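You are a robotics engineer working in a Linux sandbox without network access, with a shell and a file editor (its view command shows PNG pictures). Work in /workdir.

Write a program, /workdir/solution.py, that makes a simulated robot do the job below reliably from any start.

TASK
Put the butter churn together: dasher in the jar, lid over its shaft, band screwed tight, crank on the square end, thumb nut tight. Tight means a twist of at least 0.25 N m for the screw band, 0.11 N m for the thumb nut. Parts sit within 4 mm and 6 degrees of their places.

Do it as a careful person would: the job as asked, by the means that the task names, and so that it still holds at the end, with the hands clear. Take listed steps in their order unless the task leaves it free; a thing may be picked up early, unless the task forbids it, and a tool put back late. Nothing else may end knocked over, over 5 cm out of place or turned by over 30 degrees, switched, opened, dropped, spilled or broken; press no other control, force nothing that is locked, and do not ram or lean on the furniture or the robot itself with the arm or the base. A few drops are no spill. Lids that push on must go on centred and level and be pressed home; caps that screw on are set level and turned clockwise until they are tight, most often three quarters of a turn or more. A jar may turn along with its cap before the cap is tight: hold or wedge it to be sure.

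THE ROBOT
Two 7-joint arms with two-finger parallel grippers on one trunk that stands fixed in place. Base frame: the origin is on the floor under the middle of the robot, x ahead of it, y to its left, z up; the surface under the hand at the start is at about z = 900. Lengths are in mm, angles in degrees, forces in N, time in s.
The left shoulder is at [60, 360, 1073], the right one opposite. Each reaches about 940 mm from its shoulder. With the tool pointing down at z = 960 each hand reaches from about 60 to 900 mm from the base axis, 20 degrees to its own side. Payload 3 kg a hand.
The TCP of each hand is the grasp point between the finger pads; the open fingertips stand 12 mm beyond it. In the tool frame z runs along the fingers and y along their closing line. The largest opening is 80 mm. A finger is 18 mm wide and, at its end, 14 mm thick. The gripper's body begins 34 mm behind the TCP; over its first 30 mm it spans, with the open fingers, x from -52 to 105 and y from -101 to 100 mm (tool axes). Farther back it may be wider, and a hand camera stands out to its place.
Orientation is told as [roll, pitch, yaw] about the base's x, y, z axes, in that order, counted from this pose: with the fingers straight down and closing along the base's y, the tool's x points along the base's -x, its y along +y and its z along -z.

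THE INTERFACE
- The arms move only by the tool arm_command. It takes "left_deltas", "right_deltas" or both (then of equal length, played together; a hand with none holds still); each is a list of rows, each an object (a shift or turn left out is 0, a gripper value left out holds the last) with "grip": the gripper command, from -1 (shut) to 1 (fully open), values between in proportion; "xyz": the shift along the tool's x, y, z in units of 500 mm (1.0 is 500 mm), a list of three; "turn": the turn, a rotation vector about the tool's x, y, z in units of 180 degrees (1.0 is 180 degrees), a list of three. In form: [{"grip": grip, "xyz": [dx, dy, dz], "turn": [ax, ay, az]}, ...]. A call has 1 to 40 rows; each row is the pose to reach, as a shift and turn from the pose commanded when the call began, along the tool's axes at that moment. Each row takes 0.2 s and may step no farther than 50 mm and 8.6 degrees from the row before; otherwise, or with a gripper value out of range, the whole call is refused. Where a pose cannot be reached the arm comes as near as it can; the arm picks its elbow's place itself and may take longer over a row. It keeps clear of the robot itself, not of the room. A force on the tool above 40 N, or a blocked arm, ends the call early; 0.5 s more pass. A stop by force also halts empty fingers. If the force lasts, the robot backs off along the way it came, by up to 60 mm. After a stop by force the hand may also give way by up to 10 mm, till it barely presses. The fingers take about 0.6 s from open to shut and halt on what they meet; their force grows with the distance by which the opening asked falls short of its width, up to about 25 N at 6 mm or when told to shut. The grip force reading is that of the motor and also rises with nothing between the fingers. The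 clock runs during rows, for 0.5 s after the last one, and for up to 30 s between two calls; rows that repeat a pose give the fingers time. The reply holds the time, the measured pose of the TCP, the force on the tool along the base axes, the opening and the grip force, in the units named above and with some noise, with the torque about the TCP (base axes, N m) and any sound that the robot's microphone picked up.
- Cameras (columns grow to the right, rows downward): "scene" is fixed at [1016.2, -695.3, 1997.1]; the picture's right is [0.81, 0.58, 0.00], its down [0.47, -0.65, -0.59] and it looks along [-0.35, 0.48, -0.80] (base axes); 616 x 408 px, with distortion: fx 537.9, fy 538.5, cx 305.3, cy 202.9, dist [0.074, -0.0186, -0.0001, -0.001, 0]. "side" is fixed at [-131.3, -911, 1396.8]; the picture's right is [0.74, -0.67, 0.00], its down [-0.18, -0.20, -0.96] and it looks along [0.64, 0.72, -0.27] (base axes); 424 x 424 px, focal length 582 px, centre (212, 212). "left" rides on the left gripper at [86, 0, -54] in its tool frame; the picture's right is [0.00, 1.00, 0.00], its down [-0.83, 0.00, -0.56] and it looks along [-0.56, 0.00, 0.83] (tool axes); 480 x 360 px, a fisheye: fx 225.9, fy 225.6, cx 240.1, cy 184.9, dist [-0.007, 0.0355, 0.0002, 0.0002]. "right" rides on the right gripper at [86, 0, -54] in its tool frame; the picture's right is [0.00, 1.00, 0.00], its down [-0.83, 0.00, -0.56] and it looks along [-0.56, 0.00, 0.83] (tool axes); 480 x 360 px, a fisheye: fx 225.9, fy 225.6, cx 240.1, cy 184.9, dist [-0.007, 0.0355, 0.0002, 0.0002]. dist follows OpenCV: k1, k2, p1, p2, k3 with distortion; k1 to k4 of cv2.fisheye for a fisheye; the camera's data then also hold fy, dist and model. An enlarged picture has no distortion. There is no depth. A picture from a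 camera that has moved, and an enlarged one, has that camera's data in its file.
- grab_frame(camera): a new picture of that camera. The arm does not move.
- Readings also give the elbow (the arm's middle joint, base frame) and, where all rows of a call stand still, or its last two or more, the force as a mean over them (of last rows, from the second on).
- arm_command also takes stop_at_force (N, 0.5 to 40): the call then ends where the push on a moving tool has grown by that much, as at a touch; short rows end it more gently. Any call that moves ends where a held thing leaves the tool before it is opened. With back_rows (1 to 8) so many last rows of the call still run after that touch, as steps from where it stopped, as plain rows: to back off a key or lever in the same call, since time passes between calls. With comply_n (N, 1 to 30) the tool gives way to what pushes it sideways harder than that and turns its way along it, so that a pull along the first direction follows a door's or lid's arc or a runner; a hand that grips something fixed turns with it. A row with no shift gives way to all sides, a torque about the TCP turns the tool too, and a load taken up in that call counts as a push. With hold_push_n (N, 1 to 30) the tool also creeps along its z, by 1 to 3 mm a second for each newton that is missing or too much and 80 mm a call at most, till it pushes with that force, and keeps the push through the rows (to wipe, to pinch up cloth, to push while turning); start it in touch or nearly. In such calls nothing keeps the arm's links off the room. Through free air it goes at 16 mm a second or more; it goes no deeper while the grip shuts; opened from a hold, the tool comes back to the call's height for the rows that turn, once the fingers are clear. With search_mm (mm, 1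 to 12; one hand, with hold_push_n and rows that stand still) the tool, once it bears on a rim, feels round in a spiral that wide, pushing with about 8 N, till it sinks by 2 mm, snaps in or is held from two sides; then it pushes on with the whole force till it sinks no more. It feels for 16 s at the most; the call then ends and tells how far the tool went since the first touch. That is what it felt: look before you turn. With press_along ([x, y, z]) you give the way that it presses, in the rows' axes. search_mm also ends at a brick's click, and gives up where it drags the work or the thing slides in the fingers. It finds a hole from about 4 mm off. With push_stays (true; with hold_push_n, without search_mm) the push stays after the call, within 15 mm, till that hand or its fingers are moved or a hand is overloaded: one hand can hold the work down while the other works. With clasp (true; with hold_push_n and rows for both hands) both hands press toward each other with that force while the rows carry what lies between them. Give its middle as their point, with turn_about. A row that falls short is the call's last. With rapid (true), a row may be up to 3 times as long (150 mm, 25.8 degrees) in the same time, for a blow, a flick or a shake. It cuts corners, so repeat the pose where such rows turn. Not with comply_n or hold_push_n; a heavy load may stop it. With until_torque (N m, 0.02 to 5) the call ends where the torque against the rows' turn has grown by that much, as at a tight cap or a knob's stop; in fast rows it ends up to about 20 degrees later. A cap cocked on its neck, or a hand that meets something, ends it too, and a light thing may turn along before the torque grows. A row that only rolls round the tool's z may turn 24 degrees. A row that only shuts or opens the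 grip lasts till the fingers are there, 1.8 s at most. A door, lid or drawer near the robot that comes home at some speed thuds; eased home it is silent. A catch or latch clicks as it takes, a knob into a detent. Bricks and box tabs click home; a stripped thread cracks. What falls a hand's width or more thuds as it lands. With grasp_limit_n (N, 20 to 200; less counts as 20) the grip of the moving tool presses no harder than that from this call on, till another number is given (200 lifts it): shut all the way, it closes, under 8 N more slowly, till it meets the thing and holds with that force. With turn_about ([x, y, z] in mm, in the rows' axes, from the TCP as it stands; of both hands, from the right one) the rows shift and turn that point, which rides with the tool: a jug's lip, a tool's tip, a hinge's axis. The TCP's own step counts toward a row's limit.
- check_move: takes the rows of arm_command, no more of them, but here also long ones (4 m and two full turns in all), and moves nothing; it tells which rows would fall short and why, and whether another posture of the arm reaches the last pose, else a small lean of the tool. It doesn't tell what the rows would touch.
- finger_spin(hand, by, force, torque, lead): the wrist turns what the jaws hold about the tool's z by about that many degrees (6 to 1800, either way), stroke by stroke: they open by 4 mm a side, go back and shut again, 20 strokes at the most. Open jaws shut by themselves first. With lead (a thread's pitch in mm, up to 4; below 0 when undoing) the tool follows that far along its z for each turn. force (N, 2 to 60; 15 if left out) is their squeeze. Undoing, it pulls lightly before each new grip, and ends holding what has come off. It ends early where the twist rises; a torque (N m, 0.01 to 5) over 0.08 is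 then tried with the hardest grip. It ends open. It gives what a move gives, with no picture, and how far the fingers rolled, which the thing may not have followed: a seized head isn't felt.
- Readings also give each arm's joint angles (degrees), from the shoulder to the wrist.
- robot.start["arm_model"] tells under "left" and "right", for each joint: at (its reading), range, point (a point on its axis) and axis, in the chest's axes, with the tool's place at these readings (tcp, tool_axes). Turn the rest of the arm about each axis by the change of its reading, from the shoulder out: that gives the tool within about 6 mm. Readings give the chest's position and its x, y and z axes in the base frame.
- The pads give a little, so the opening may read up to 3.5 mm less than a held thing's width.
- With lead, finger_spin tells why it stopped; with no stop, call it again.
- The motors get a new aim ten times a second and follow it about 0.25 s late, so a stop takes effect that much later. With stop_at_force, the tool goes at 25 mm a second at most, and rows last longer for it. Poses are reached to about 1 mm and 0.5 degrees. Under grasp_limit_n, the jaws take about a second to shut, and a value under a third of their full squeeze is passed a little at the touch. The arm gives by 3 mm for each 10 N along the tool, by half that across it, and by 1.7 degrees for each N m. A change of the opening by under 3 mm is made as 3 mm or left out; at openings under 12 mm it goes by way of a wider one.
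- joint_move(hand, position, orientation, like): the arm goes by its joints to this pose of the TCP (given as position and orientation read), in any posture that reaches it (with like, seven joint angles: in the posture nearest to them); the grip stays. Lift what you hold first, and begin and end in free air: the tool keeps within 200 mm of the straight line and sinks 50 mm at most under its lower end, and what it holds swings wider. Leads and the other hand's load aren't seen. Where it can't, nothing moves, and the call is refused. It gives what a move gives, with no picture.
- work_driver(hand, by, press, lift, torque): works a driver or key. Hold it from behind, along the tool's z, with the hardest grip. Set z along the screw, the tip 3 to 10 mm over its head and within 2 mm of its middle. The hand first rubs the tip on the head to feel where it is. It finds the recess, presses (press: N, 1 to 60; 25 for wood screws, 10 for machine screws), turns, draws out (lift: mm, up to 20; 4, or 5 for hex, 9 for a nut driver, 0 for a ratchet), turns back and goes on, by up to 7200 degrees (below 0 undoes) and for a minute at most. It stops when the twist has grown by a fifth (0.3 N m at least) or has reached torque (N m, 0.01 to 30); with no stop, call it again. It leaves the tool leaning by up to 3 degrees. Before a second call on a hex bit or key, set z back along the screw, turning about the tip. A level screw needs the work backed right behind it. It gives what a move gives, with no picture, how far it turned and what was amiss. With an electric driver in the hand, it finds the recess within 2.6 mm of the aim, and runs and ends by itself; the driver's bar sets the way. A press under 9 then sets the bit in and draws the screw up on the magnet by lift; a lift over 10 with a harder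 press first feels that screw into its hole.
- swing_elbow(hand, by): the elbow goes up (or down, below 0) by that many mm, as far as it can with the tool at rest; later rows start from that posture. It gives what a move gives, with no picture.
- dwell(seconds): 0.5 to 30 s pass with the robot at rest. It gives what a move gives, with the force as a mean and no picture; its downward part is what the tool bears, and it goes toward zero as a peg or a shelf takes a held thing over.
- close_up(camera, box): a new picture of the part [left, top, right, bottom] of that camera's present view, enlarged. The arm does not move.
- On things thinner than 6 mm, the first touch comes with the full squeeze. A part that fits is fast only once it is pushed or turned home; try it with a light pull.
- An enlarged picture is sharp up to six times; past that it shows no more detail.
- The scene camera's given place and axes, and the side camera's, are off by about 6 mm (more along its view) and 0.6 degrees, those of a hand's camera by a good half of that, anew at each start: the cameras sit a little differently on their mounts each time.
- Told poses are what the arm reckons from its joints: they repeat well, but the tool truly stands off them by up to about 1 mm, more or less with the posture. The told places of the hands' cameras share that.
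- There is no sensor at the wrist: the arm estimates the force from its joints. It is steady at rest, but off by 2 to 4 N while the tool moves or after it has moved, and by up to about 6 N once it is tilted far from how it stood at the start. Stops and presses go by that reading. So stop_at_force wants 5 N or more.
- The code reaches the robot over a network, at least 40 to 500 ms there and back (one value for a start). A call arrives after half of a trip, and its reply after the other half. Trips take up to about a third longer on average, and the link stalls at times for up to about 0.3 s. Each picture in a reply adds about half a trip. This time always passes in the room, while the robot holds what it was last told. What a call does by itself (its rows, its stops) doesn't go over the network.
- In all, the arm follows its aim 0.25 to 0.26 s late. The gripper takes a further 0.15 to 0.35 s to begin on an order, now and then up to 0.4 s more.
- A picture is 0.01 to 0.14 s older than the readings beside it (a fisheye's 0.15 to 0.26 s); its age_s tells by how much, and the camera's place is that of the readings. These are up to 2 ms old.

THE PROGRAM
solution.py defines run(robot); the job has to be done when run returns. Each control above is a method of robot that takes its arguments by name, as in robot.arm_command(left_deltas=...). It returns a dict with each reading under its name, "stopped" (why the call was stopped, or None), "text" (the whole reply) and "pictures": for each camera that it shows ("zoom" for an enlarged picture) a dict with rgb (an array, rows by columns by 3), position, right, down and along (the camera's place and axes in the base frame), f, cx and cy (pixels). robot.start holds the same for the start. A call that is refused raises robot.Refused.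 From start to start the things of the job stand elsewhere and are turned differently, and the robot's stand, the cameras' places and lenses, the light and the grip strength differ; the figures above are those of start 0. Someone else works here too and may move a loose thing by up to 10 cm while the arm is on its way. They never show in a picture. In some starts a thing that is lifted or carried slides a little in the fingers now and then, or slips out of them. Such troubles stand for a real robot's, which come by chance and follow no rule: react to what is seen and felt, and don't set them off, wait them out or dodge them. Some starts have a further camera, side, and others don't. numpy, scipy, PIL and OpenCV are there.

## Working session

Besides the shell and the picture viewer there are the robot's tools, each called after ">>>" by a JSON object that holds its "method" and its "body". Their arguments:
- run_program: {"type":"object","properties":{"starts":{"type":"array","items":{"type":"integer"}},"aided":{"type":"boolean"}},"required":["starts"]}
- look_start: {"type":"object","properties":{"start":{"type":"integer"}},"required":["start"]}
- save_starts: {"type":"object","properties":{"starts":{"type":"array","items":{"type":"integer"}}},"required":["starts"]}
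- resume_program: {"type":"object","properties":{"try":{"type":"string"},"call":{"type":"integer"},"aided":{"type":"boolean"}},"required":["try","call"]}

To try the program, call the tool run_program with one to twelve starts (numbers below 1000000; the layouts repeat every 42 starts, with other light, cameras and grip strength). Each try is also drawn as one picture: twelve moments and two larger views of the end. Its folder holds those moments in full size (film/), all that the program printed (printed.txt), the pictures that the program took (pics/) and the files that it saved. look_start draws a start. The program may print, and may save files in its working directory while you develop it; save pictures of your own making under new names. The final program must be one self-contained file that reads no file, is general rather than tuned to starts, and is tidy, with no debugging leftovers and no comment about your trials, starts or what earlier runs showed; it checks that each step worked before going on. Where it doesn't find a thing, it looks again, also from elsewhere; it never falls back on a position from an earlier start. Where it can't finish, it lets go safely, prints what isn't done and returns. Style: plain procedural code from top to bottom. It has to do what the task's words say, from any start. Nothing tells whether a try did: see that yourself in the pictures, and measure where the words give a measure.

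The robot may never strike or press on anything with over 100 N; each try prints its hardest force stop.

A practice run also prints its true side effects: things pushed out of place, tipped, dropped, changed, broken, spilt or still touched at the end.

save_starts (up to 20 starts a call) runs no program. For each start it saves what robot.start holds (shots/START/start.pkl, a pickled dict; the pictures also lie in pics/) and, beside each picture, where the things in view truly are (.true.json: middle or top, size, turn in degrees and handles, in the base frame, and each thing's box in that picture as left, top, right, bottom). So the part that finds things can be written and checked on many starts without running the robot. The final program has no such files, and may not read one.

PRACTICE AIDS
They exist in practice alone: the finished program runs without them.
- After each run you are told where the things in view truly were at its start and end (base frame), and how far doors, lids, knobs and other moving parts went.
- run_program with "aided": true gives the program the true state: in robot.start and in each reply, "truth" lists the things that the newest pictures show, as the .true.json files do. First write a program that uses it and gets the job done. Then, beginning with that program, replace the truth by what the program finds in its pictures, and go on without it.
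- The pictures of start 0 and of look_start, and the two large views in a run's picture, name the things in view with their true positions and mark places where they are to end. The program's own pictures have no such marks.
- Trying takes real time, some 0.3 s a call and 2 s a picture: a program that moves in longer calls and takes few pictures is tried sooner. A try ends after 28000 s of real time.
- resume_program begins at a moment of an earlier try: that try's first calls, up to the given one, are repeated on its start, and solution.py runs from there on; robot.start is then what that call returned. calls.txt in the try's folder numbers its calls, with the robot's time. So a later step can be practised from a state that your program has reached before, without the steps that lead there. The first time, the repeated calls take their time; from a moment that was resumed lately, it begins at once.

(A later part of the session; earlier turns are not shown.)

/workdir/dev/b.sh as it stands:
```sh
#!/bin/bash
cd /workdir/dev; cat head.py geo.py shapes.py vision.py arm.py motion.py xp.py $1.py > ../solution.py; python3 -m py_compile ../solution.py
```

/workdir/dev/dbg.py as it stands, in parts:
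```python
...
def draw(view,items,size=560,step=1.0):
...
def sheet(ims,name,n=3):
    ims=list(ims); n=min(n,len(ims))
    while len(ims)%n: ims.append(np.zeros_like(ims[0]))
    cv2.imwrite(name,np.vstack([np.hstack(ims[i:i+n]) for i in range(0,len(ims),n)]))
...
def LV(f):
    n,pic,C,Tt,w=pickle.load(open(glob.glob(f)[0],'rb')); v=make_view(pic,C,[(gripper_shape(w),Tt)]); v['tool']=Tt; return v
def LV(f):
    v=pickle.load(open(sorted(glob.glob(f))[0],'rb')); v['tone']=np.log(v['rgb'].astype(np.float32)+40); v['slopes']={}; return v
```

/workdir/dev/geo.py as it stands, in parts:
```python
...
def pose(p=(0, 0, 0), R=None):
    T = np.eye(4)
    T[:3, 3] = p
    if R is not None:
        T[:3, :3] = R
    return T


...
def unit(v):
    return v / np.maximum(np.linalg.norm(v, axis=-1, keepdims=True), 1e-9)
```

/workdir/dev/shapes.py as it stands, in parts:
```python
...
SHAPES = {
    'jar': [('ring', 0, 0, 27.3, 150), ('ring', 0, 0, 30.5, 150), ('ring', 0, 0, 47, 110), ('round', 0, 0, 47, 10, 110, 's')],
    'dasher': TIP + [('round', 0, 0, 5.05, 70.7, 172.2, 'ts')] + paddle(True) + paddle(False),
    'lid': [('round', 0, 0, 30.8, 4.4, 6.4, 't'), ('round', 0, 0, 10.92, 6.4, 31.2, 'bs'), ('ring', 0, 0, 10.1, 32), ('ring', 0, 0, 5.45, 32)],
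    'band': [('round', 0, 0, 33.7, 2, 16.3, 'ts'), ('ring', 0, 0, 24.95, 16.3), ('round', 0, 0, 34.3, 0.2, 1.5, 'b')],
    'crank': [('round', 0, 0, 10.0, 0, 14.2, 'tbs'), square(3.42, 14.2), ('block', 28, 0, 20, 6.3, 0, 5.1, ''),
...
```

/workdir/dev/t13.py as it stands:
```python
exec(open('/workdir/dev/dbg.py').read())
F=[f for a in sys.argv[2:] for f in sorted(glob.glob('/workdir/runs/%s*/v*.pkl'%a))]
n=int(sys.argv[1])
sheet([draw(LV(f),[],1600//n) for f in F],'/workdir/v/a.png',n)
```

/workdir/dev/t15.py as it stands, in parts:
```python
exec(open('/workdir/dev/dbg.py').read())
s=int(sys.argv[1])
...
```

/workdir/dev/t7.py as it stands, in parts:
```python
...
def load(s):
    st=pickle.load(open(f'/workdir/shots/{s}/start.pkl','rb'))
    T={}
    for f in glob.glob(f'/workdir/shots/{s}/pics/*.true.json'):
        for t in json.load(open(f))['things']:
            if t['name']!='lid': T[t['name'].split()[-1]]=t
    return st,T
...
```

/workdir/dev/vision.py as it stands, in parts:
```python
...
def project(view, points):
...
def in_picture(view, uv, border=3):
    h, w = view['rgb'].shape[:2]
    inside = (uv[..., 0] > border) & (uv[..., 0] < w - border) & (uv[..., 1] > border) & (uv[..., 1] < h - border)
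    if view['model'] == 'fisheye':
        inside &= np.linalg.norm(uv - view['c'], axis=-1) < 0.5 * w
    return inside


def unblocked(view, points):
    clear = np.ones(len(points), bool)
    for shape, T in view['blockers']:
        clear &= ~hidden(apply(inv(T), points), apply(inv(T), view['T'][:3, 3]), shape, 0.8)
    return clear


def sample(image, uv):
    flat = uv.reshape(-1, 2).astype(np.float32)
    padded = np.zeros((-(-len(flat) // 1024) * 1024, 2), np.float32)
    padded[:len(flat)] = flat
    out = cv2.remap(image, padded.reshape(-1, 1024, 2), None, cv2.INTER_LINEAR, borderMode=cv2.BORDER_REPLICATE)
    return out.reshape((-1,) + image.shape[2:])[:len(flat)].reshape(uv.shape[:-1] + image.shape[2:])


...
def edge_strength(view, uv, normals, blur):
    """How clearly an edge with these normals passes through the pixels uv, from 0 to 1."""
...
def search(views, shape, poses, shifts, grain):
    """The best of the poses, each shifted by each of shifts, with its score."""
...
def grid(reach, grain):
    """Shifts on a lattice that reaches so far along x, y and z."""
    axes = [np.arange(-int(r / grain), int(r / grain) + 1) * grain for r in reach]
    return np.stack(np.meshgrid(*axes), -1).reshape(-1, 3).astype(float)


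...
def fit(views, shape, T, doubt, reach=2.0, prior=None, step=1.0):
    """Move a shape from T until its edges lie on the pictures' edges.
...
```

```bash
cd /workdir/dev; python3 t13.py 4 032_start5; ls /workdir/runs/032_start5; cat /workdir/runs/032_start5/printed.txt | head -30; cat e7.py e14.py e19.py e20.py e23.py e25.py
```

```text
calls.txt
film
film.png
pics
printed.txt
solution.py
truth.pkl
v001_survey.pkl
v002_survey.pkl
v003_survey.pkl
v004_survey.pkl
v005_survey.pkl
v006_survey.pkl
v007_survey.pkl
v008_survey.pkl
v009_survey.pkl
v010_survey.pkl
v011_survey.pkl
v012_survey.pkl
v013_survey.pkl
v014_survey.pkl
v015_survey.pkl
v016_survey.pkl
v017_jar.pkl
v018_jar.pkl
v019_jar.pkl
v020_jar.pkl
v021_jar.pkl
{'stopped': None, 'text': 'left hand would fall short: row 2 (row 2: the arm is stretched; short by 464.0 mm and 0.0 degrees; no clear posture reaches the last pose from here)', 'left hand would fall short': 'row 2 (row 2: the arm is stretched; short by 464.0 mm and 0.0 degrees; no clear posture reaches the last pose from here)', 'pictures': {}}
dict_keys([]) [np.float32(0.913238), np.float32(0.865501)]
0 True 1.9 [array([ 16., -18.,   8., 118.,   2.,  79.,  23.]), array([  9., -18.,  14., 118.,   4.,  79.,  22.])]
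1 True 4.8 [array([  7., -31.,  -8., 130.,  -4.,  81.,   1.]), array([  1., -31.,  -3., 130.,  -2.,  81.,  -1.])]
2 True 7.0 [array([  7.,   7., -10.,  91.,   1.,  82.,  -3.]), array([ 1.,  7., -3., 91.,  0., 82., -2.])]
3 True 9.2 [array([19., 14., -0., 82.,  0., 84., 18.]), array([14., 14.,  6., 82., -1., 85., 19.])]
4 True 13.1 [array([   4.,   13.,    4.,   85.,  -16.,   80., -100.]), array([ -1.,  12.,   9.,  85., -17.,  80., -99.])]
5 True 16.1 [array([  -5.,    9.,    8.,   98.,   -8.,   43., -168.]), array([ -10.,    9.,   13.,   99.,   -9.,   43., -168.])]
6 True 18.3 [array([   8.,   22.,   12.,   81.,  -11.,   49., -166.]), array([   2.,   23.,   20.,   80.,  -15.,   49., -165.])]
7 True 20.5 [array([   8.,  -16.,   12.,  127.,   -3.,   39., -168.]), array([  -0.,  -16.,   19.,  126.,    1.,   39., -171.])]
def run(robot):
    resume(robot, 20)
    STATE['mounts'] = pickle.load(open('/workdir/runs/005_start20/mount.pkl', 'rb'))
    P, J, D, L = pickle.load(open('/workdir/runs/005_start20/state.pkl', 'rb'))
    h = 'right'; B = P['band']
    print(reading(h, 'joint angles'))
    g = aim(B[:3, 3] + [0, 0, 14.5], 150, -42) @ pose([0, 0, -3])
    move(h, [aim([520, -232, 1150], 100), aim([520, -232, 1150], 150, -42), raised(g, 50)], rest=1)
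    print(reading(h, 'joint angles'))
    B, v = locate(h, 'band', B, doubt=(3, 3, 3, 0, 0, 0))
    g = aim(B[:3, 3] + [0, 0, 14.5], 150, -42) @ pose([0, 0, -3])
    move(h, g, step=10); jaws(h, 0); say('gripped', h)
    G = inv(tool(h)) @ B
    goal = pose([537, 13, 900], spin('z', yaw_of(B) + 25)) @ inv(G)
    move(h, [raised(g, 230), raised(goal, 215)], step=30, rest=1)
    v = look(h, apply(tool(h) @ G, MID['band']), 48, 'both')
    G = in_hand(h, 'band', G, v)
    v['blockers'].append((SHAPES['band'][:0], tool(h) @ G))
    L, v = locate(h, 'lid', pose([537, 13, 1044.5]), doubt=(3, 3, 3, 1, 1, 0))
    c = L[:3, 3]
    goal = pose([c[0], c[1], 900], spin('z', yaw_of(B) + 25)) @ inv(G)
    move(h, raised(goal, 160), step=15, rest=1)
    v = look(h, apply(tool(h) @ G, MID['band']), 48, 'both')
    G = in_hand(h, 'band', G, v)
    L, v = locate(h, 'lid', L, doubt=(3, 3, 3, 1, 1, 0), v=v, shape=SHAPES['lid'][1:])
    c = L[:3, 3]
    goal = pose([c[0], c[1], 900], spin('z', yaw_of(B) + 25)) @ inv(G)
    move(h, raised(goal, 156)); say('over', h)
    move(h, raised(goal, 130), step=1.5, stop_at_force=6); say('seat', h)
    print('band foot', (tool(h) @ G)[:3, 3] - c)
    tell(); look(h, c, 50, 'band_on')
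    for k in range(7):
        T0 = commanded(h); down = (T0[:3, :3].T @ [0, 0, -1]).tolist()
        send(h, [T0] * 4, hold_push_n=12, press_along=down); say('push', h)
        T = commanded(h)
        ok = send(h, [turned(T, c, -5 * i) for i in range(1, 19)], hold_push_n=12, press_along=down, until_torque=0.4); say('turn', h)
        print('band foot', (tool(h) @ G)[:3, 3] - c, reading(h, 'joint angles')); tell(['jar', 'dasher', 'lid', 'band'])
        act('dwell', seconds=0.5); say('dwell', h)
        jaws(h, 80); say('open', h)
        act('dwell', seconds=0.5); say('dwell', h)
        if not ok: break
        T = commanded(h); back = stance_of(h, T0)[3] - stance_of(h, T)[3]
        move(h, [turned(T, c, back * i / 6) for i in range(1, 7)]); jaws(h, 0); say('grip', h)
    tell()
    pickle.dump((c, G), open('state.pkl', 'wb'))
def rel():
    T = truth(STATE['read']); return (T['band']['yaw'] - T['jar']['yaw'] + 180) % 360 - 180
def run(robot):
    resume(robot, 20)
    h = 'right'; c = np.array([538, 16, 0.]); act('grab_frame', camera='scene')
    move(h, raised(tool(h), 60), 80)
    for k, push in enumerate((14, 18, 22, 26)):
        c[:2] = truth(STATE['read'])['jar']['centre'][:2]
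        g = aim([c[0], c[1], 1038 + 18], 160, -42) @ pose([0, 0, -3])
        if k == 0: move(h, raised(g, 90))
        move(h, raised(g, 10)); move(h, g); jaws(h, 0); say('grip', h)
        down = (g[:3, :3].T @ [0, 0, -1]).tolist()
        send(h, [g] * 4 + [turned(g, c, -2.5 * i) for i in range(1, 17)], hold_push_n=push, press_along=down); say('turn', h); tl(['jar', 'band'])
        m = reading(h, 'moment'); f = reading(h, 'force')
        jaws(h, 80); print('twist', m - reading(h, 'moment'), f - reading(h, 'force'), rel())
        move(h, raised(tool(h), 12))
def run(robot):
    resume(robot, 20)
    STATE['mounts'] = pickle.load(open('/workdir/runs/018_start20/mount.pkl', 'rb'))
    h = 'right'; act('grab_frame', camera='scene')
    G = inv(aim([0, 0, 15]))
    D = pose([540, 23, 907.5], spin('z', 0))
    for dz in (40, 36):
        v = look(h, apply(D, [0, 0, 205]), 40, 'both')
        G = in_hand(h, 'crank', G, v)
        v['blockers'].append((SHAPES['crank'], tool(h) @ G))
        D, v = locate(h, 'dasher', D, 4, turns=range(-45, 45, 6) if dz == 40 else (0,), doubt=(3, 3, 3, 0, 0, 10), shape=TIP, v=v)
        goal = pose(apply(D, [0, 0, 172.4]), D[:3, :3]) @ inv(G)
        if dz == 40: move(h, raised(goal, dz), rest=1); tl(['dasher', 'crank'])
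    move(h, [raised(goal, 29), raised(goal, -3)], step=2, stop_at_force=6, rest=1); say('seat', h); print('left', gap(goal, tool(h)))
    tl(['dasher', 'crank']); look(h, apply(D, [0, 0, 185]), 30, 'crank_on')
    pickle.dump((D, G, goal), open('state.pkl', 'wb'))
def run(robot):
    resume(robot, 20)
    STATE['mounts'] = pickle.load(open('/workdir/runs/018_start20/mount.pkl', 'rb'))
    h = 'right'; act('grab_frame', camera='scene')
    jaws(h, 36); move(h, raised(tool(h), 65)); tl(['dasher', 'crank'])
    N = pose([527, -126.4, 901.2])
    g = aim(N[:3, 3] + [0, 0, 15], 0)
    move(h, [aim([500, -126, 1165]), aim([500, -126, 980]), raised(g, 25)], 40, rest=1)
    N, v = locate(h, 'nut', N, 4, doubt=(5, 5, 3, 0, 0, 0))
    g = aim(N[:3, 3] + [0, 0, 14.5], 0)
    move(h, g, step=15); jaws(h, 0); say('gripped', h)
    G = inv(tool(h)) @ N
    D = pose([539.2, 22.7, 909.0], spin('z', 0))
    goal = pose(apply(D, [0, 0, 197.5])) @ inv(G)
    ok = move(h, [aim([500, -126, 980]), aim([500, -126, 1150]), raised(goal, 30), raised(goal, 12)], step=30, rest=1); say('carried', h)
    if not ok: return
    for k in range(2):
        v = look(h, apply(D, [0, 0, 203]), 28, 'both')
        G = in_hand(h, 'nut', G, v)
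        v['blockers'].append((SHAPES['nut'], tool(h) @ G))
        D, v = locate(h, 'dasher', D, 3, doubt=(3, 3, 3, 0, 0, 3), shape=TIP[:2] + [('round', 0, 0, 10, 172.4, 186.6, 'ts'), square(3.42, 186.6)], v=v)
        goal = pose(apply(D, [0, 0, 197.5]), (tool(h) @ G)[:3, :3] * 0 + np.eye(3)) @ inv(G)
        if k == 0: move(h, raised(goal, 9), rest=1)
    move(h, [raised(goal, 3), raised(goal, -12)], step=1.5, stop_at_force=5); say('seat', h); print('left', gap(goal, tool(h)))
    tl(['dasher', 'crank', 'nut']); look(h, apply(D, [0, 0, 195]), 30, 'nut_on')
    pickle.dump((D, G, goal), open('state.pkl', 'wb'))
def rel():
    T = truth(STATE['read'])
    if 'crank' not in T or 'nut' not in T: T = truth()
    return (T['nut']['yaw'] - T['crank']['yaw']) % 360, T['crank']['yaw'], T['crank']['tilt'], T['nut']['centre'], T['jar']['yaw']
def roll(h, degrees, step, **o):
    rows = [{'turn': [0, 0, a / 180]} for a in np.linspace(0, degrees, int(abs(degrees) / step) + 2)[1:]]
    STATE['aims'].pop(h, None)
    return act('arm_command', **{h + '_deltas': rows}, **o)
def run(robot):
    resume(robot, 20)
    STATE['mounts'] = pickle.load(open('/workdir/runs/018_start20/mount.pkl', 'rb'))
    h = 'right'; act('grab_frame', camera='scene')
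    N = pose([536.5, 26, 1097.5])
    move(h, aim(N[:3, 3] + [0, 0, 14], -70), 32); roll(h, -270, 22)
    last = rel()
    for k in range(10):
        move(h, aim(N[:3, 3] + [0, 0, 14], 200), 32, rest=1)
        N, v = locate(h, 'nut', N, 2, doubt=(3, 3, 1, 0, 0, 0))
        g = aim(N[:3, 3] + [0, 0, 13], 200); move(h, g)
        jaws(h, 0)
        send({h: [g] * 3}, hold_push_n=10)
        roll(h, 270, 22, hold_push_n=10); say('turn', h); now = rel(); print(now)
        jaws(h, 32); print('   opened', tool(h)[:3, 3])
        move(h, aim(N[:3, 3] + [0, 0, 14], -70)); roll(h, -270, 22)
        if abs((now[1] - last[1] + 180) % 360 - 180) > 30: break
        last = now
    look(h, [540, 23, 1100], 30, 'nut_on')
def rel():
    T = truth(STATE['read'])
    if 'crank' not in T or 'nut' not in T: T = truth()
    return (T['nut']['yaw'] - T['crank']['yaw']) % 360, T['crank']['yaw'], T['jar']['yaw'], T['jar']['centre'][:2]
def run(robot):
    resume(robot, 20)
    STATE['mounts'] = pickle.load(open('/workdir/runs/018_start20/mount.pkl', 'rb'))
    h = 'right'; b = 'left'; act('grab_frame', camera='scene')
    N = pose([539.1, 23.05, 1095.5])
    move(h, aim(N[:3, 3] + [0, 0, 13], 152), 32); jaws(h, 0)
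    move(h, aim(N[:3, 3] + [0, 0, 13], 125)); jaws(h, 32); print(rel())
    move(h, aim(N[:3, 3] + [0, 0, 14], 150), 32, rest=1)
    N, v = locate(h, 'nut', N, 2, doubt=(3, 3, 1, 0, 0, 0))
    k = N[:3, 3] + spin('z', 135) @ [55.3, 0, 14]
    g = aim(k, -45, 60) @ pose([0, 0, -3])
    move(b, [aim([440, 300, 1200], -45, 30), g @ pose([0, 0, -90])], 40); say('near', b); print(reading(b, 'joint angles'))
    move(b, g, step=8, stop_at_force=8); say('in', b)
    jaws(b, 21); print(rel())
    look(b, k, 60, 'knob')
    for s in range(6):
        g = aim(N[:3, 3] + [0, 0, 13], 150); move(h, g); say('back', h)
        jaws(h, 0); M = [reading(h, 'moment')[2]]; F = [reading(b, 'force')]
        for a in range(10, 31, 10):
            send({h: [g @ pose(R=spin('z', a - 5)), g @ pose(R=spin('z', a))]}); M.append(reading(h, 'moment')[2]); F.append(reading(b, 'force'))
        say('turned', h); now = rel()
        jaws(h, 32); M.append(reading(h, 'moment')[2]); F.append(reading(b, 'force'))
        print('M', np.array(M), 'tang', np.array(F) @ spin('z', 135)[:, 1] * -0.0553, now, rel())
```

View /workdir/v/a.png

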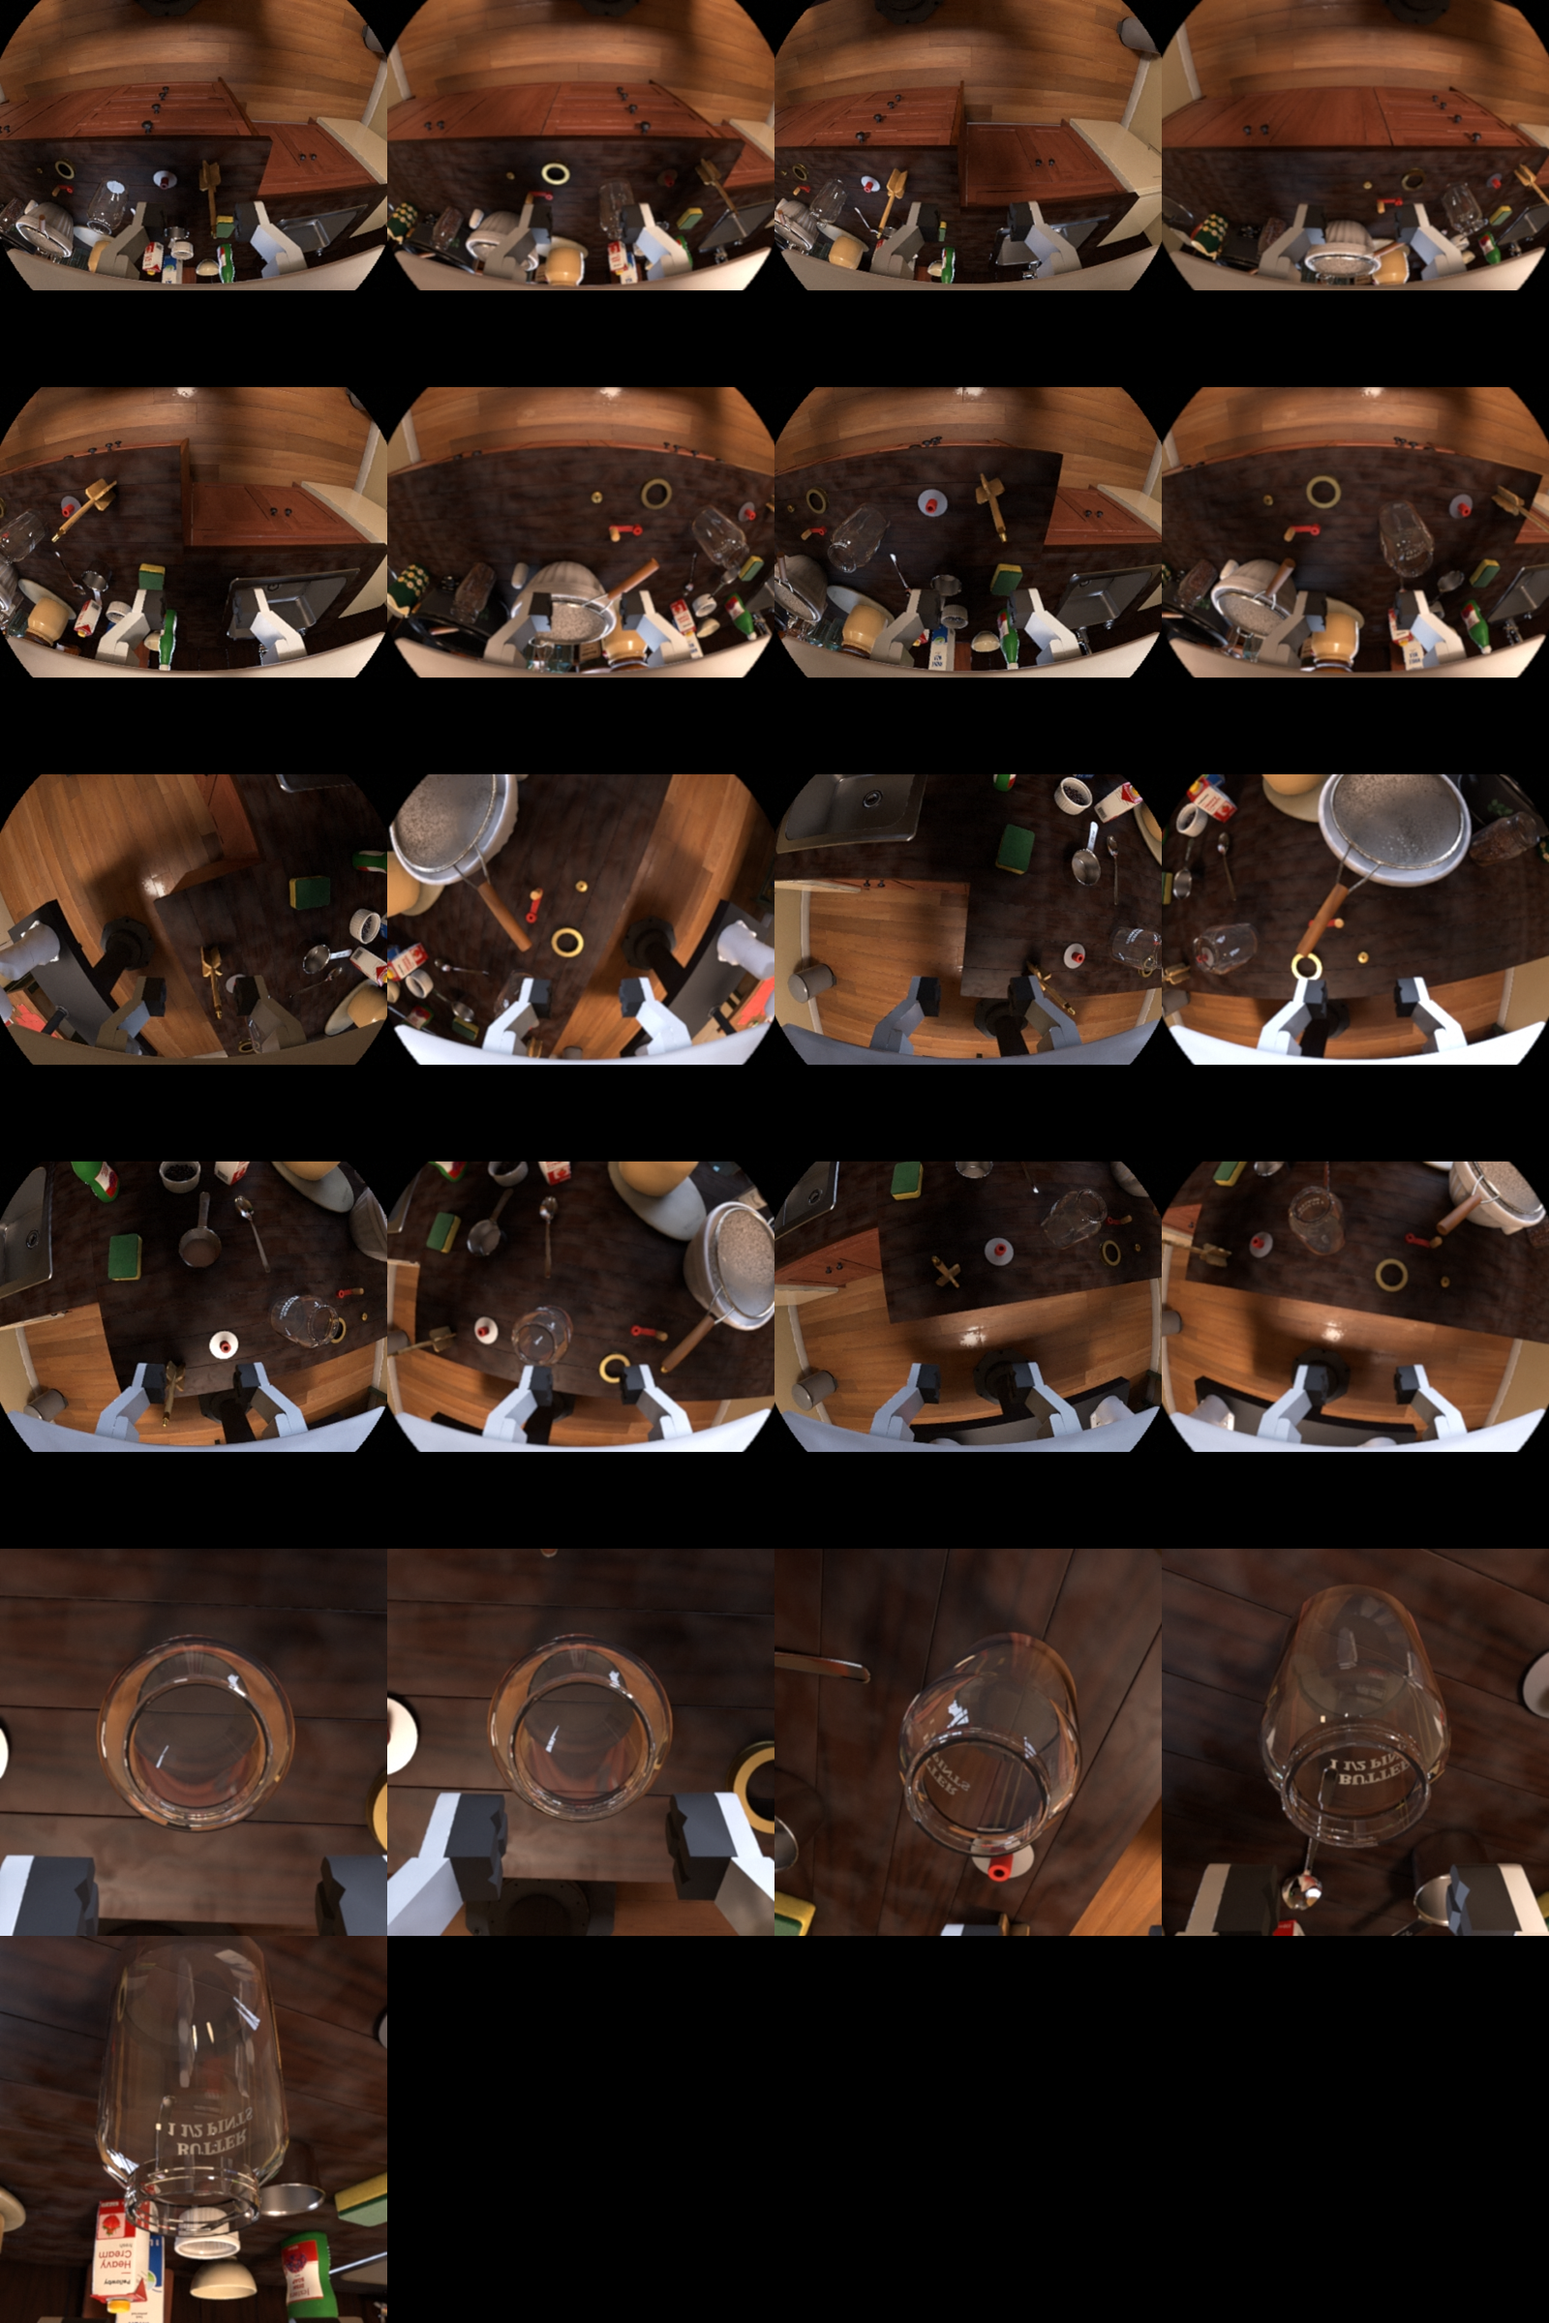

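```bash
cd /workdir/dev; cat > t16.py <<'E'
exec(open('/workdir/dev/dbg.py').read())
S=[0,2,3,5,8,9,12,15,17,18,25,28]
rs=np.arange(20,52,0.25); zs=np.arange(100,158,0.25)
acc=np.zeros((len(zs),len(rs))); acc2=np.zeros_like(acc); n=0
a=np.radians(np.arange(0,360,6))
for s in S:
    d=f'/workdir/runs/032_start{s}/'
    T,m=pickle.load(open(d+'truth.pkl','rb'))
    J=np.r_[T['jar']['centre'][:2],901.5]
    V=[LV(f) for f in sorted(glob.glob(d+'v*_jar.pkl'))]
    P,sc=search(V,SHAPES['jar'],pose(J),grid([4,4,3],1),1)
    P,su=fit(V,SHAPES['jar'],P,np.array([3,3,3,0,0,0.]))
    print(s,T['jar']['centre'],T['jar'].get('size'),(P[:3,3]-J).round(1),round(sc,2),round(float(su),2))
    for v in V:
        R,Z,A=np.meshgrid(rs,zs,a)
        X=np.stack([R*np.cos(A),R*np.sin(A),Z],-1)+P[:3,3]
        W=np.stack([-np.sin(A),np.cos(A),0*A],-1)
        uv=project(v,X); N=unit(project(v,X+.1*W)-uv)@[[0,-1],[1,0]]
        acc+=edge_strength(v,uv,N,0.8).mean(-1); n+=1
acc/=n
im=cv2.applyColorMap((255*acc[::-1]/acc.max()).astype(np.uint8),cv2.COLORMAP_JET); im=cv2.resize(im,None,fx=4,fy=4)
cv2.imwrite('/workdir/v/a.png',im)
pk=(acc==ndimage.maximum_filter(acc,5))&(acc>0.5*acc.max())
for i,j in zip(*np.where(pk)): print(rs[j],zs[i],acc[i,j].round(2))
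E
python3 t16.py
```

```text
0 [662.0, -11.0, 975.0] [94.0, 94.0, 150.0] [-0.6 -0.6 -1. ] 0.49 0.69
2 [755.0, 25.0, 975.0] [94.0, 94.0, 150.0] [-2.4 -0.4 -1.2] 0.47 0.62
3 [508.0, 197.0, 975.0] [94.0, 94.0, 150.0] [-2.1 -0.4 -0.4] 0.52 0.69
5 [762.0, -71.0, 975.0] [94.0, 94.0, 150.0] [-0.8 -1.1 -0.3] 0.43 0.62
8 [649.0, 1.0, 975.0] [94.0, 94.0, 150.0] [-1.1 -0.2 -1.5] 0.56 0.76
9 [555.0, 68.0, 975.0] [94.0, 94.0, 150.0] [ 1.8 -0.6 -1.5] 0.5 0.69
12 [761.0, 63.0, 975.0] [94.0, 94.0, 150.0] [-0.3 -0.2 -0.5] 0.52 0.74
15 [636.0, -123.0, 975.0] [94.0, 94.0, 150.0] [-1.2 -0.8 -0.4] 0.46 0.7
17 [586.0, 279.0, 975.0] [94.0, 94.0, 150.0] [ 0.5 -1.3 -2.2] 0.49 0.7
18 [752.0, 45.0, 975.0] [94.0, 94.0, 150.0] [ 0.6  0.5 -2.7] 0.5 0.67
25 [710.0, 81.0, 975.0] [94.0, 94.0, 150.0] [ 1.3 -0.3 -2.2] 0.55 0.76
28 [663.0, -98.0, 975.0] [94.0, 94.0, 150.0] [ 0.1  0.1 -1.2] 0.49 0.66
43.25 112.0 0.33
45.5 115.5 0.44
43.75 121.5 0.39
29.0 132.5 0.44
27.75 135.5 0.43
27.5 136.75 0.44
30.0 141.0 0.49
29.75 141.75 0.49
30.0 143.0 0.48
28.25 150.0 0.52
30.25 150.0 0.55
```

View /workdir/v/a.png

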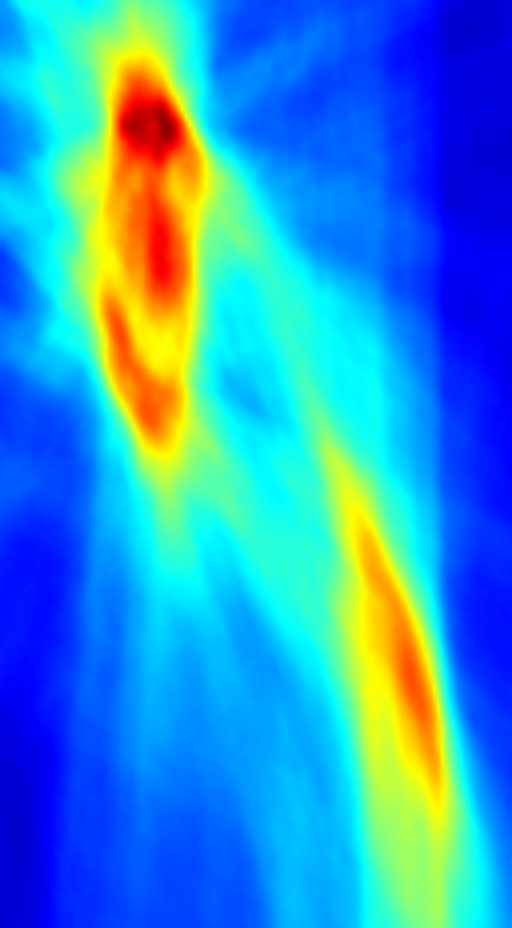

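```bash
cd /workdir/dev; cat > t17.py <<'E'
exec(open('/workdir/dev/dbg.py').read())
ims=[]
for s in [0,17]:
    d=f'/workdir/runs/032_start{s}/'
    T,m=pickle.load(open(d+'truth.pkl','rb'))
    J=np.r_[T['jar']['centre'][:2],901.5]
    V=[LV(f) for f in sorted(glob.glob(d+'v*_jar.pkl'))]
    sh=[('ring',0,0,28.2,150),('ring',0,0,30.3,150),('ring',0,0,45.7,115),('round',0,0,47,10,106,'s')]
    P,sc=search(V,sh,pose(J),grid([4,4,3],1),1)
    P,su=fit(V,sh,P,np.array([3,3,3,0,0,0.]))
    ims+=[draw(V[k],[(sh,P)],530,3) for k in (1,3,4)]
sheet(ims,'/workdir/v/a.png',3)
E
python3 t17.py
```

```text
(no output)
```

View /workdir/v/a.png

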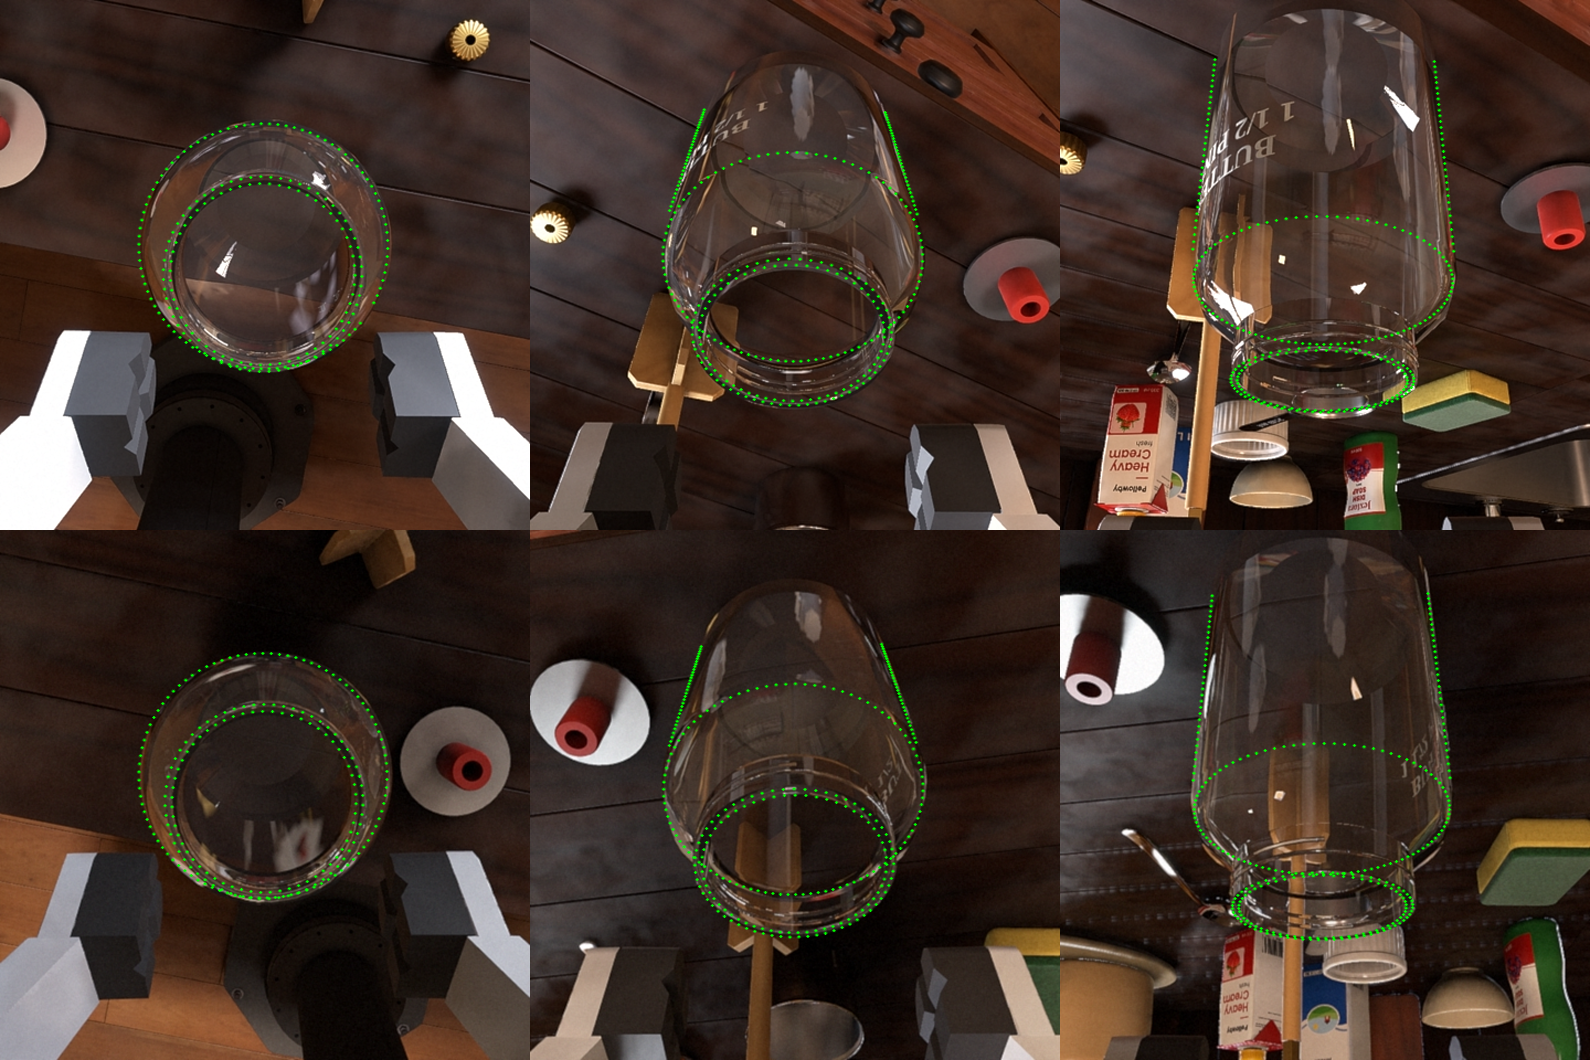

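```bash
cd /workdir/dev; cat > t17.py <<'E'
exec(open('/workdir/dev/dbg.py').read())
S=[0,2,3,5,8,9,12,15,17,18,25,28]
for sh in ([('ring',0,0,28.2,150),('ring',0,0,30.3,150),('ring',0,0,45.7,115),('round',0,0,47,10,106,'s')],[('ring',0,0,27.8,150),('ring',0,0,30.3,150),('ring',0,0,46.2,113),('round',0,0,47,10,110,'s')]):
  E=[]
  for s in S:
    d=f'/workdir/runs/032_start{s}/'
    T,m=pickle.load(open(d+'truth.pkl','rb'))
    J=np.r_[T['jar']['centre'][:2],900.5]
    V=[LV(f) for f in sorted(glob.glob(d+'v*_jar.pkl'))]
    o=[];t=''
    for vs in [[v] for v in V]+[V[:2],V[1:3],V]:
        P,sc=search(vs,sh,pose(J),grid([12,12,0],1),1)
        P,su=fit(vs,sh,P,np.array([3,3,.5,0,0,0.]))
        o.append((P[:3,3]-J)[:2]); t+=f' {o[-1][0]:+.1f},{o[-1][1]:+.1f}({sc:.2f})'
    print(s,t); E.append(o)
  print(np.sqrt((np.array(E)**2).sum(-1).mean(0)))
E
python3 t17.py
```

```text
0  +0.1,-1.8(0.62) -1.0,-1.6(0.66) -0.8,-0.6(0.62) +1.0,+0.4(0.52) +0.0,+0.2(0.45) -0.9,-1.3(0.64) -0.8,-1.0(0.63) -0.7,-0.8(0.55)
2  -2.1,-0.2(0.61) -1.5,-0.5(0.61) -1.6,-2.6(0.51) -1.5,-0.5(0.49) -0.7,+0.7(0.52) -1.7,-0.3(0.61) -2.8,-0.3(0.53) -1.8,-0.3(0.51)
3  -2.0,-1.1(0.67) -1.0,-0.3(0.72) -1.0,-2.1(0.63) +0.8,-1.4(0.57) -0.1,-0.2(0.52) -2.0,-1.2(0.68) -1.1,-1.8(0.65) -0.6,-0.3(0.58)
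5  +0.1,-3.2(0.57) -1.8,-1.8(0.56) -0.8,-0.1(0.55) +0.5,+0.5(0.55) +2.0,+2.3(0.41) -0.0,-3.0(0.56) -0.9,-0.8(0.53) -0.5,-1.0(0.46)
8  -0.9,+0.1(0.65) -0.8,-1.0(0.68) -0.9,-0.7(0.63) -1.1,-0.1(0.57) -1.1,-0.0(0.55) -0.9,+0.1(0.65) -0.9,-1.1(0.65) -1.1,+0.0(0.60)
9  -0.0,-1.3(0.63) +1.1,-0.3(0.62) +1.6,-1.1(0.58) +1.4,-0.4(0.52) +1.8,-1.0(0.56) -0.1,-1.1(0.62) +1.8,-0.6(0.58) +1.4,-0.5(0.55)
12  +0.6,+1.0(0.64) -0.2,+0.2(0.62) +0.1,-0.8(0.60) +0.1,-0.7(0.54) -1.0,-0.1(0.53) +0.4,-0.8(0.61) +0.1,-1.1(0.61) +0.1,-0.9(0.57)
15  -2.1,-1.0(0.62) -1.9,-0.7(0.63) -1.1,+0.5(0.57) -0.7,-0.1(0.52) +0.7,-0.8(0.45) -2.0,-0.9(0.63) -1.1,+0.0(0.58) -0.9,-0.4(0.52)
17  +0.5,-1.6(0.64) -0.1,-2.5(0.64) +1.4,-0.8(0.57) -0.3,-0.3(0.54) -1.5,-0.3(0.50) +0.1,-2.0(0.64) +1.3,-1.2(0.57) +0.9,-1.1(0.53)
18  +1.5,+2.4(0.57) +1.0,+1.0(0.61) +0.2,+1.5(0.54) +0.0,+0.6(0.53) -1.4,+0.6(0.53) +0.8,+1.0(0.58) +0.4,+1.2(0.56) +0.4,+0.7(0.52)
25  +1.9,-1.9(0.70) +1.6,-1.5(0.65) +1.6,+0.5(0.67) -0.0,+0.1(0.63) +0.4,-0.4(0.53) +1.8,-1.7(0.67) +1.8,-0.0(0.64) +1.1,-0.3(0.58)
28  +0.2,-1.1(0.61) +0.8,-1.0(0.60) +0.6,+0.3(0.57) +0.7,+0.6(0.57) -0.4,+0.0(0.49) +0.2,-1.0(0.59) +1.2,-0.9(0.57) +0.4,+0.2(0.53)
[2.08 1.73 1.63 1.03 1.4  1.85 1.69 1.14]
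0  -0.5,-1.2(0.61) -0.4,-1.8(0.62) -0.7,-0.7(0.61) +0.3,+0.4(0.51) +0.5,+0.3(0.44) -0.3,-1.4(0.61) -0.6,-1.1(0.62) -0.7,-0.8(0.52)
2  -2.0,-0.3(0.60) -1.8,-0.3(0.60) -1.3,-2.9(0.50) -2.1,-0.4(0.48) -1.9,+1.0(0.52) -1.9,-0.3(0.60) -2.0,-1.0(0.52) -1.9,-0.4(0.51)
3  -2.2,-0.3(0.67) -1.8,-0.4(0.70) -1.0,-2.2(0.63) +0.8,-1.2(0.55) -0.4,+0.0(0.51) -2.0,-0.4(0.69) -1.3,-1.4(0.63) -0.9,-0.3(0.55)
5  -0.3,-3.3(0.54) -0.6,-2.4(0.54) -0.7,-0.1(0.55) +0.4,+0.3(0.51) +2.2,+2.5(0.39) -0.3,-3.1(0.53) -1.0,-0.8(0.51) -0.6,-0.4(0.45)
8  -1.4,+0.0(0.61) -0.6,-0.4(0.66) -0.9,-0.6(0.64) -0.6,-0.4(0.57) -1.1,-0.0(0.53) -0.5,-0.3(0.64) -0.7,-0.3(0.65) -0.7,-0.4(0.60)
9  +0.4,-1.2(0.62) +0.1,-0.6(0.61) +1.7,-0.8(0.58) +1.5,-0.3(0.50) +0.8,+0.0(0.55) +0.2,-1.2(0.60) +1.6,-0.6(0.56) +1.5,-0.5(0.53)
12  +0.8,+1.0(0.59) -0.1,-0.1(0.61) +0.4,-1.5(0.60) +0.3,-0.6(0.52) -1.0,-0.2(0.52) -0.5,+0.2(0.59) -0.1,-0.4(0.60) -0.2,-0.3(0.55)
15  -1.7,-1.9(0.60) -2.0,-0.4(0.62) -1.1,+0.6(0.54) -0.5,+0.1(0.49) +0.9,-0.8(0.46) -2.1,-0.9(0.59) -1.0,-0.4(0.55) -1.1,-0.5(0.50)
17  +0.4,-2.1(0.62) +0.3,-2.4(0.62) +1.5,-1.2(0.59) -0.5,-0.4(0.51) -1.4,-0.4(0.47) +0.4,-2.1(0.62) +1.3,-1.0(0.57) +1.1,-1.1(0.52)
18  +1.3,+2.5(0.56) +0.5,+1.3(0.58) +0.0,+1.7(0.53) +0.5,+0.2(0.52) -1.6,+0.8(0.52) +0.3,+1.4(0.56) +0.4,+1.3(0.55) +0.5,+0.6(0.52)
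25  +1.4,-1.7(0.68) +1.2,-1.2(0.65) +1.4,+0.7(0.66) -0.0,+0.2(0.60) -0.2,+0.1(0.53) +1.2,-1.1(0.66) +1.4,-0.1(0.63) +1.1,-0.4(0.58)
28  +0.4,-1.2(0.58) +0.8,-0.8(0.58) +0.6,+0.2(0.58) +0.5,+0.0(0.54) -0.5,-0.1(0.47) +0.7,-1.0(0.57) +0.8,-0.7(0.55) +0.1,-0.0(0.52)
[2.08 1.67 1.71 0.98 1.49 1.77 1.42 1.11]
```

```bash
cd /workdir/dev; python3 - <<'E'
import re
s=open('shapes.py').read()
s=s.replace("""[('ring', 0, 0, 27.3, 150), ('ring', 0, 0, 30.5, 150), ('ring', 0, 0, 47, 110), ('round', 0, 0, 47, 10, 110, 's')]""","""[('ring', 0, 0, 28.2, 150), ('ring', 0, 0, 30.3, 150), ('ring', 0, 0, 45.7, 115), ('round', 0, 0, 47, 10, 106, 's')]""")
open('shapes.py','w').write(s)
E
cat > t18.py <<'E'
exec(open('/workdir/dev/dbg.py').read())
S=[0,2,3,5,8,9,12,15,17,18,25,28]
xs=np.arange(1150,400,-2.); ys=np.arange(520,-520,-2.)
X,Y=np.meshgrid(xs,ys,indexing='ij')
ims=[]
for s in S:
    d=f'/workdir/runs/032_start{s}/'
    V=[LV(f) for f in sorted(glob.glob(d+'v*_survey.pkl'))]
    P=np.stack([X,Y,0*X+906],-1).reshape(-1,3)
    st=[]
    for v in V:
        uv=project(v,P); ok=in_picture(v,uv)&unblocked(v,P)
        c=sample(v['rgb'].astype(np.float32),uv)
        core=ok&(abs(P[:,0]-720)<200)&(abs(P[:,1])<300)
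        g=np.percentile(c[core].sum(1),30)
        c=c*(110/g); c[~ok]=np.nan; st.append(c)
    m=np.nan_to_num(np.nanmedian(st,0)).clip(0,255).reshape(X.shape+(3,)).astype(np.uint8)
    m=m[:,:,::-1].copy(); cv2.putText(m,str(s),(5,25),0,.8,(255,255,255),2); ims.append(m)
sheet(ims,'/workdir/v/a.png',3)
E
time python3 -W ignore t18.py
```

```text
real	0m48.308s
user	1m9.131s
sys	0m2.765s
```

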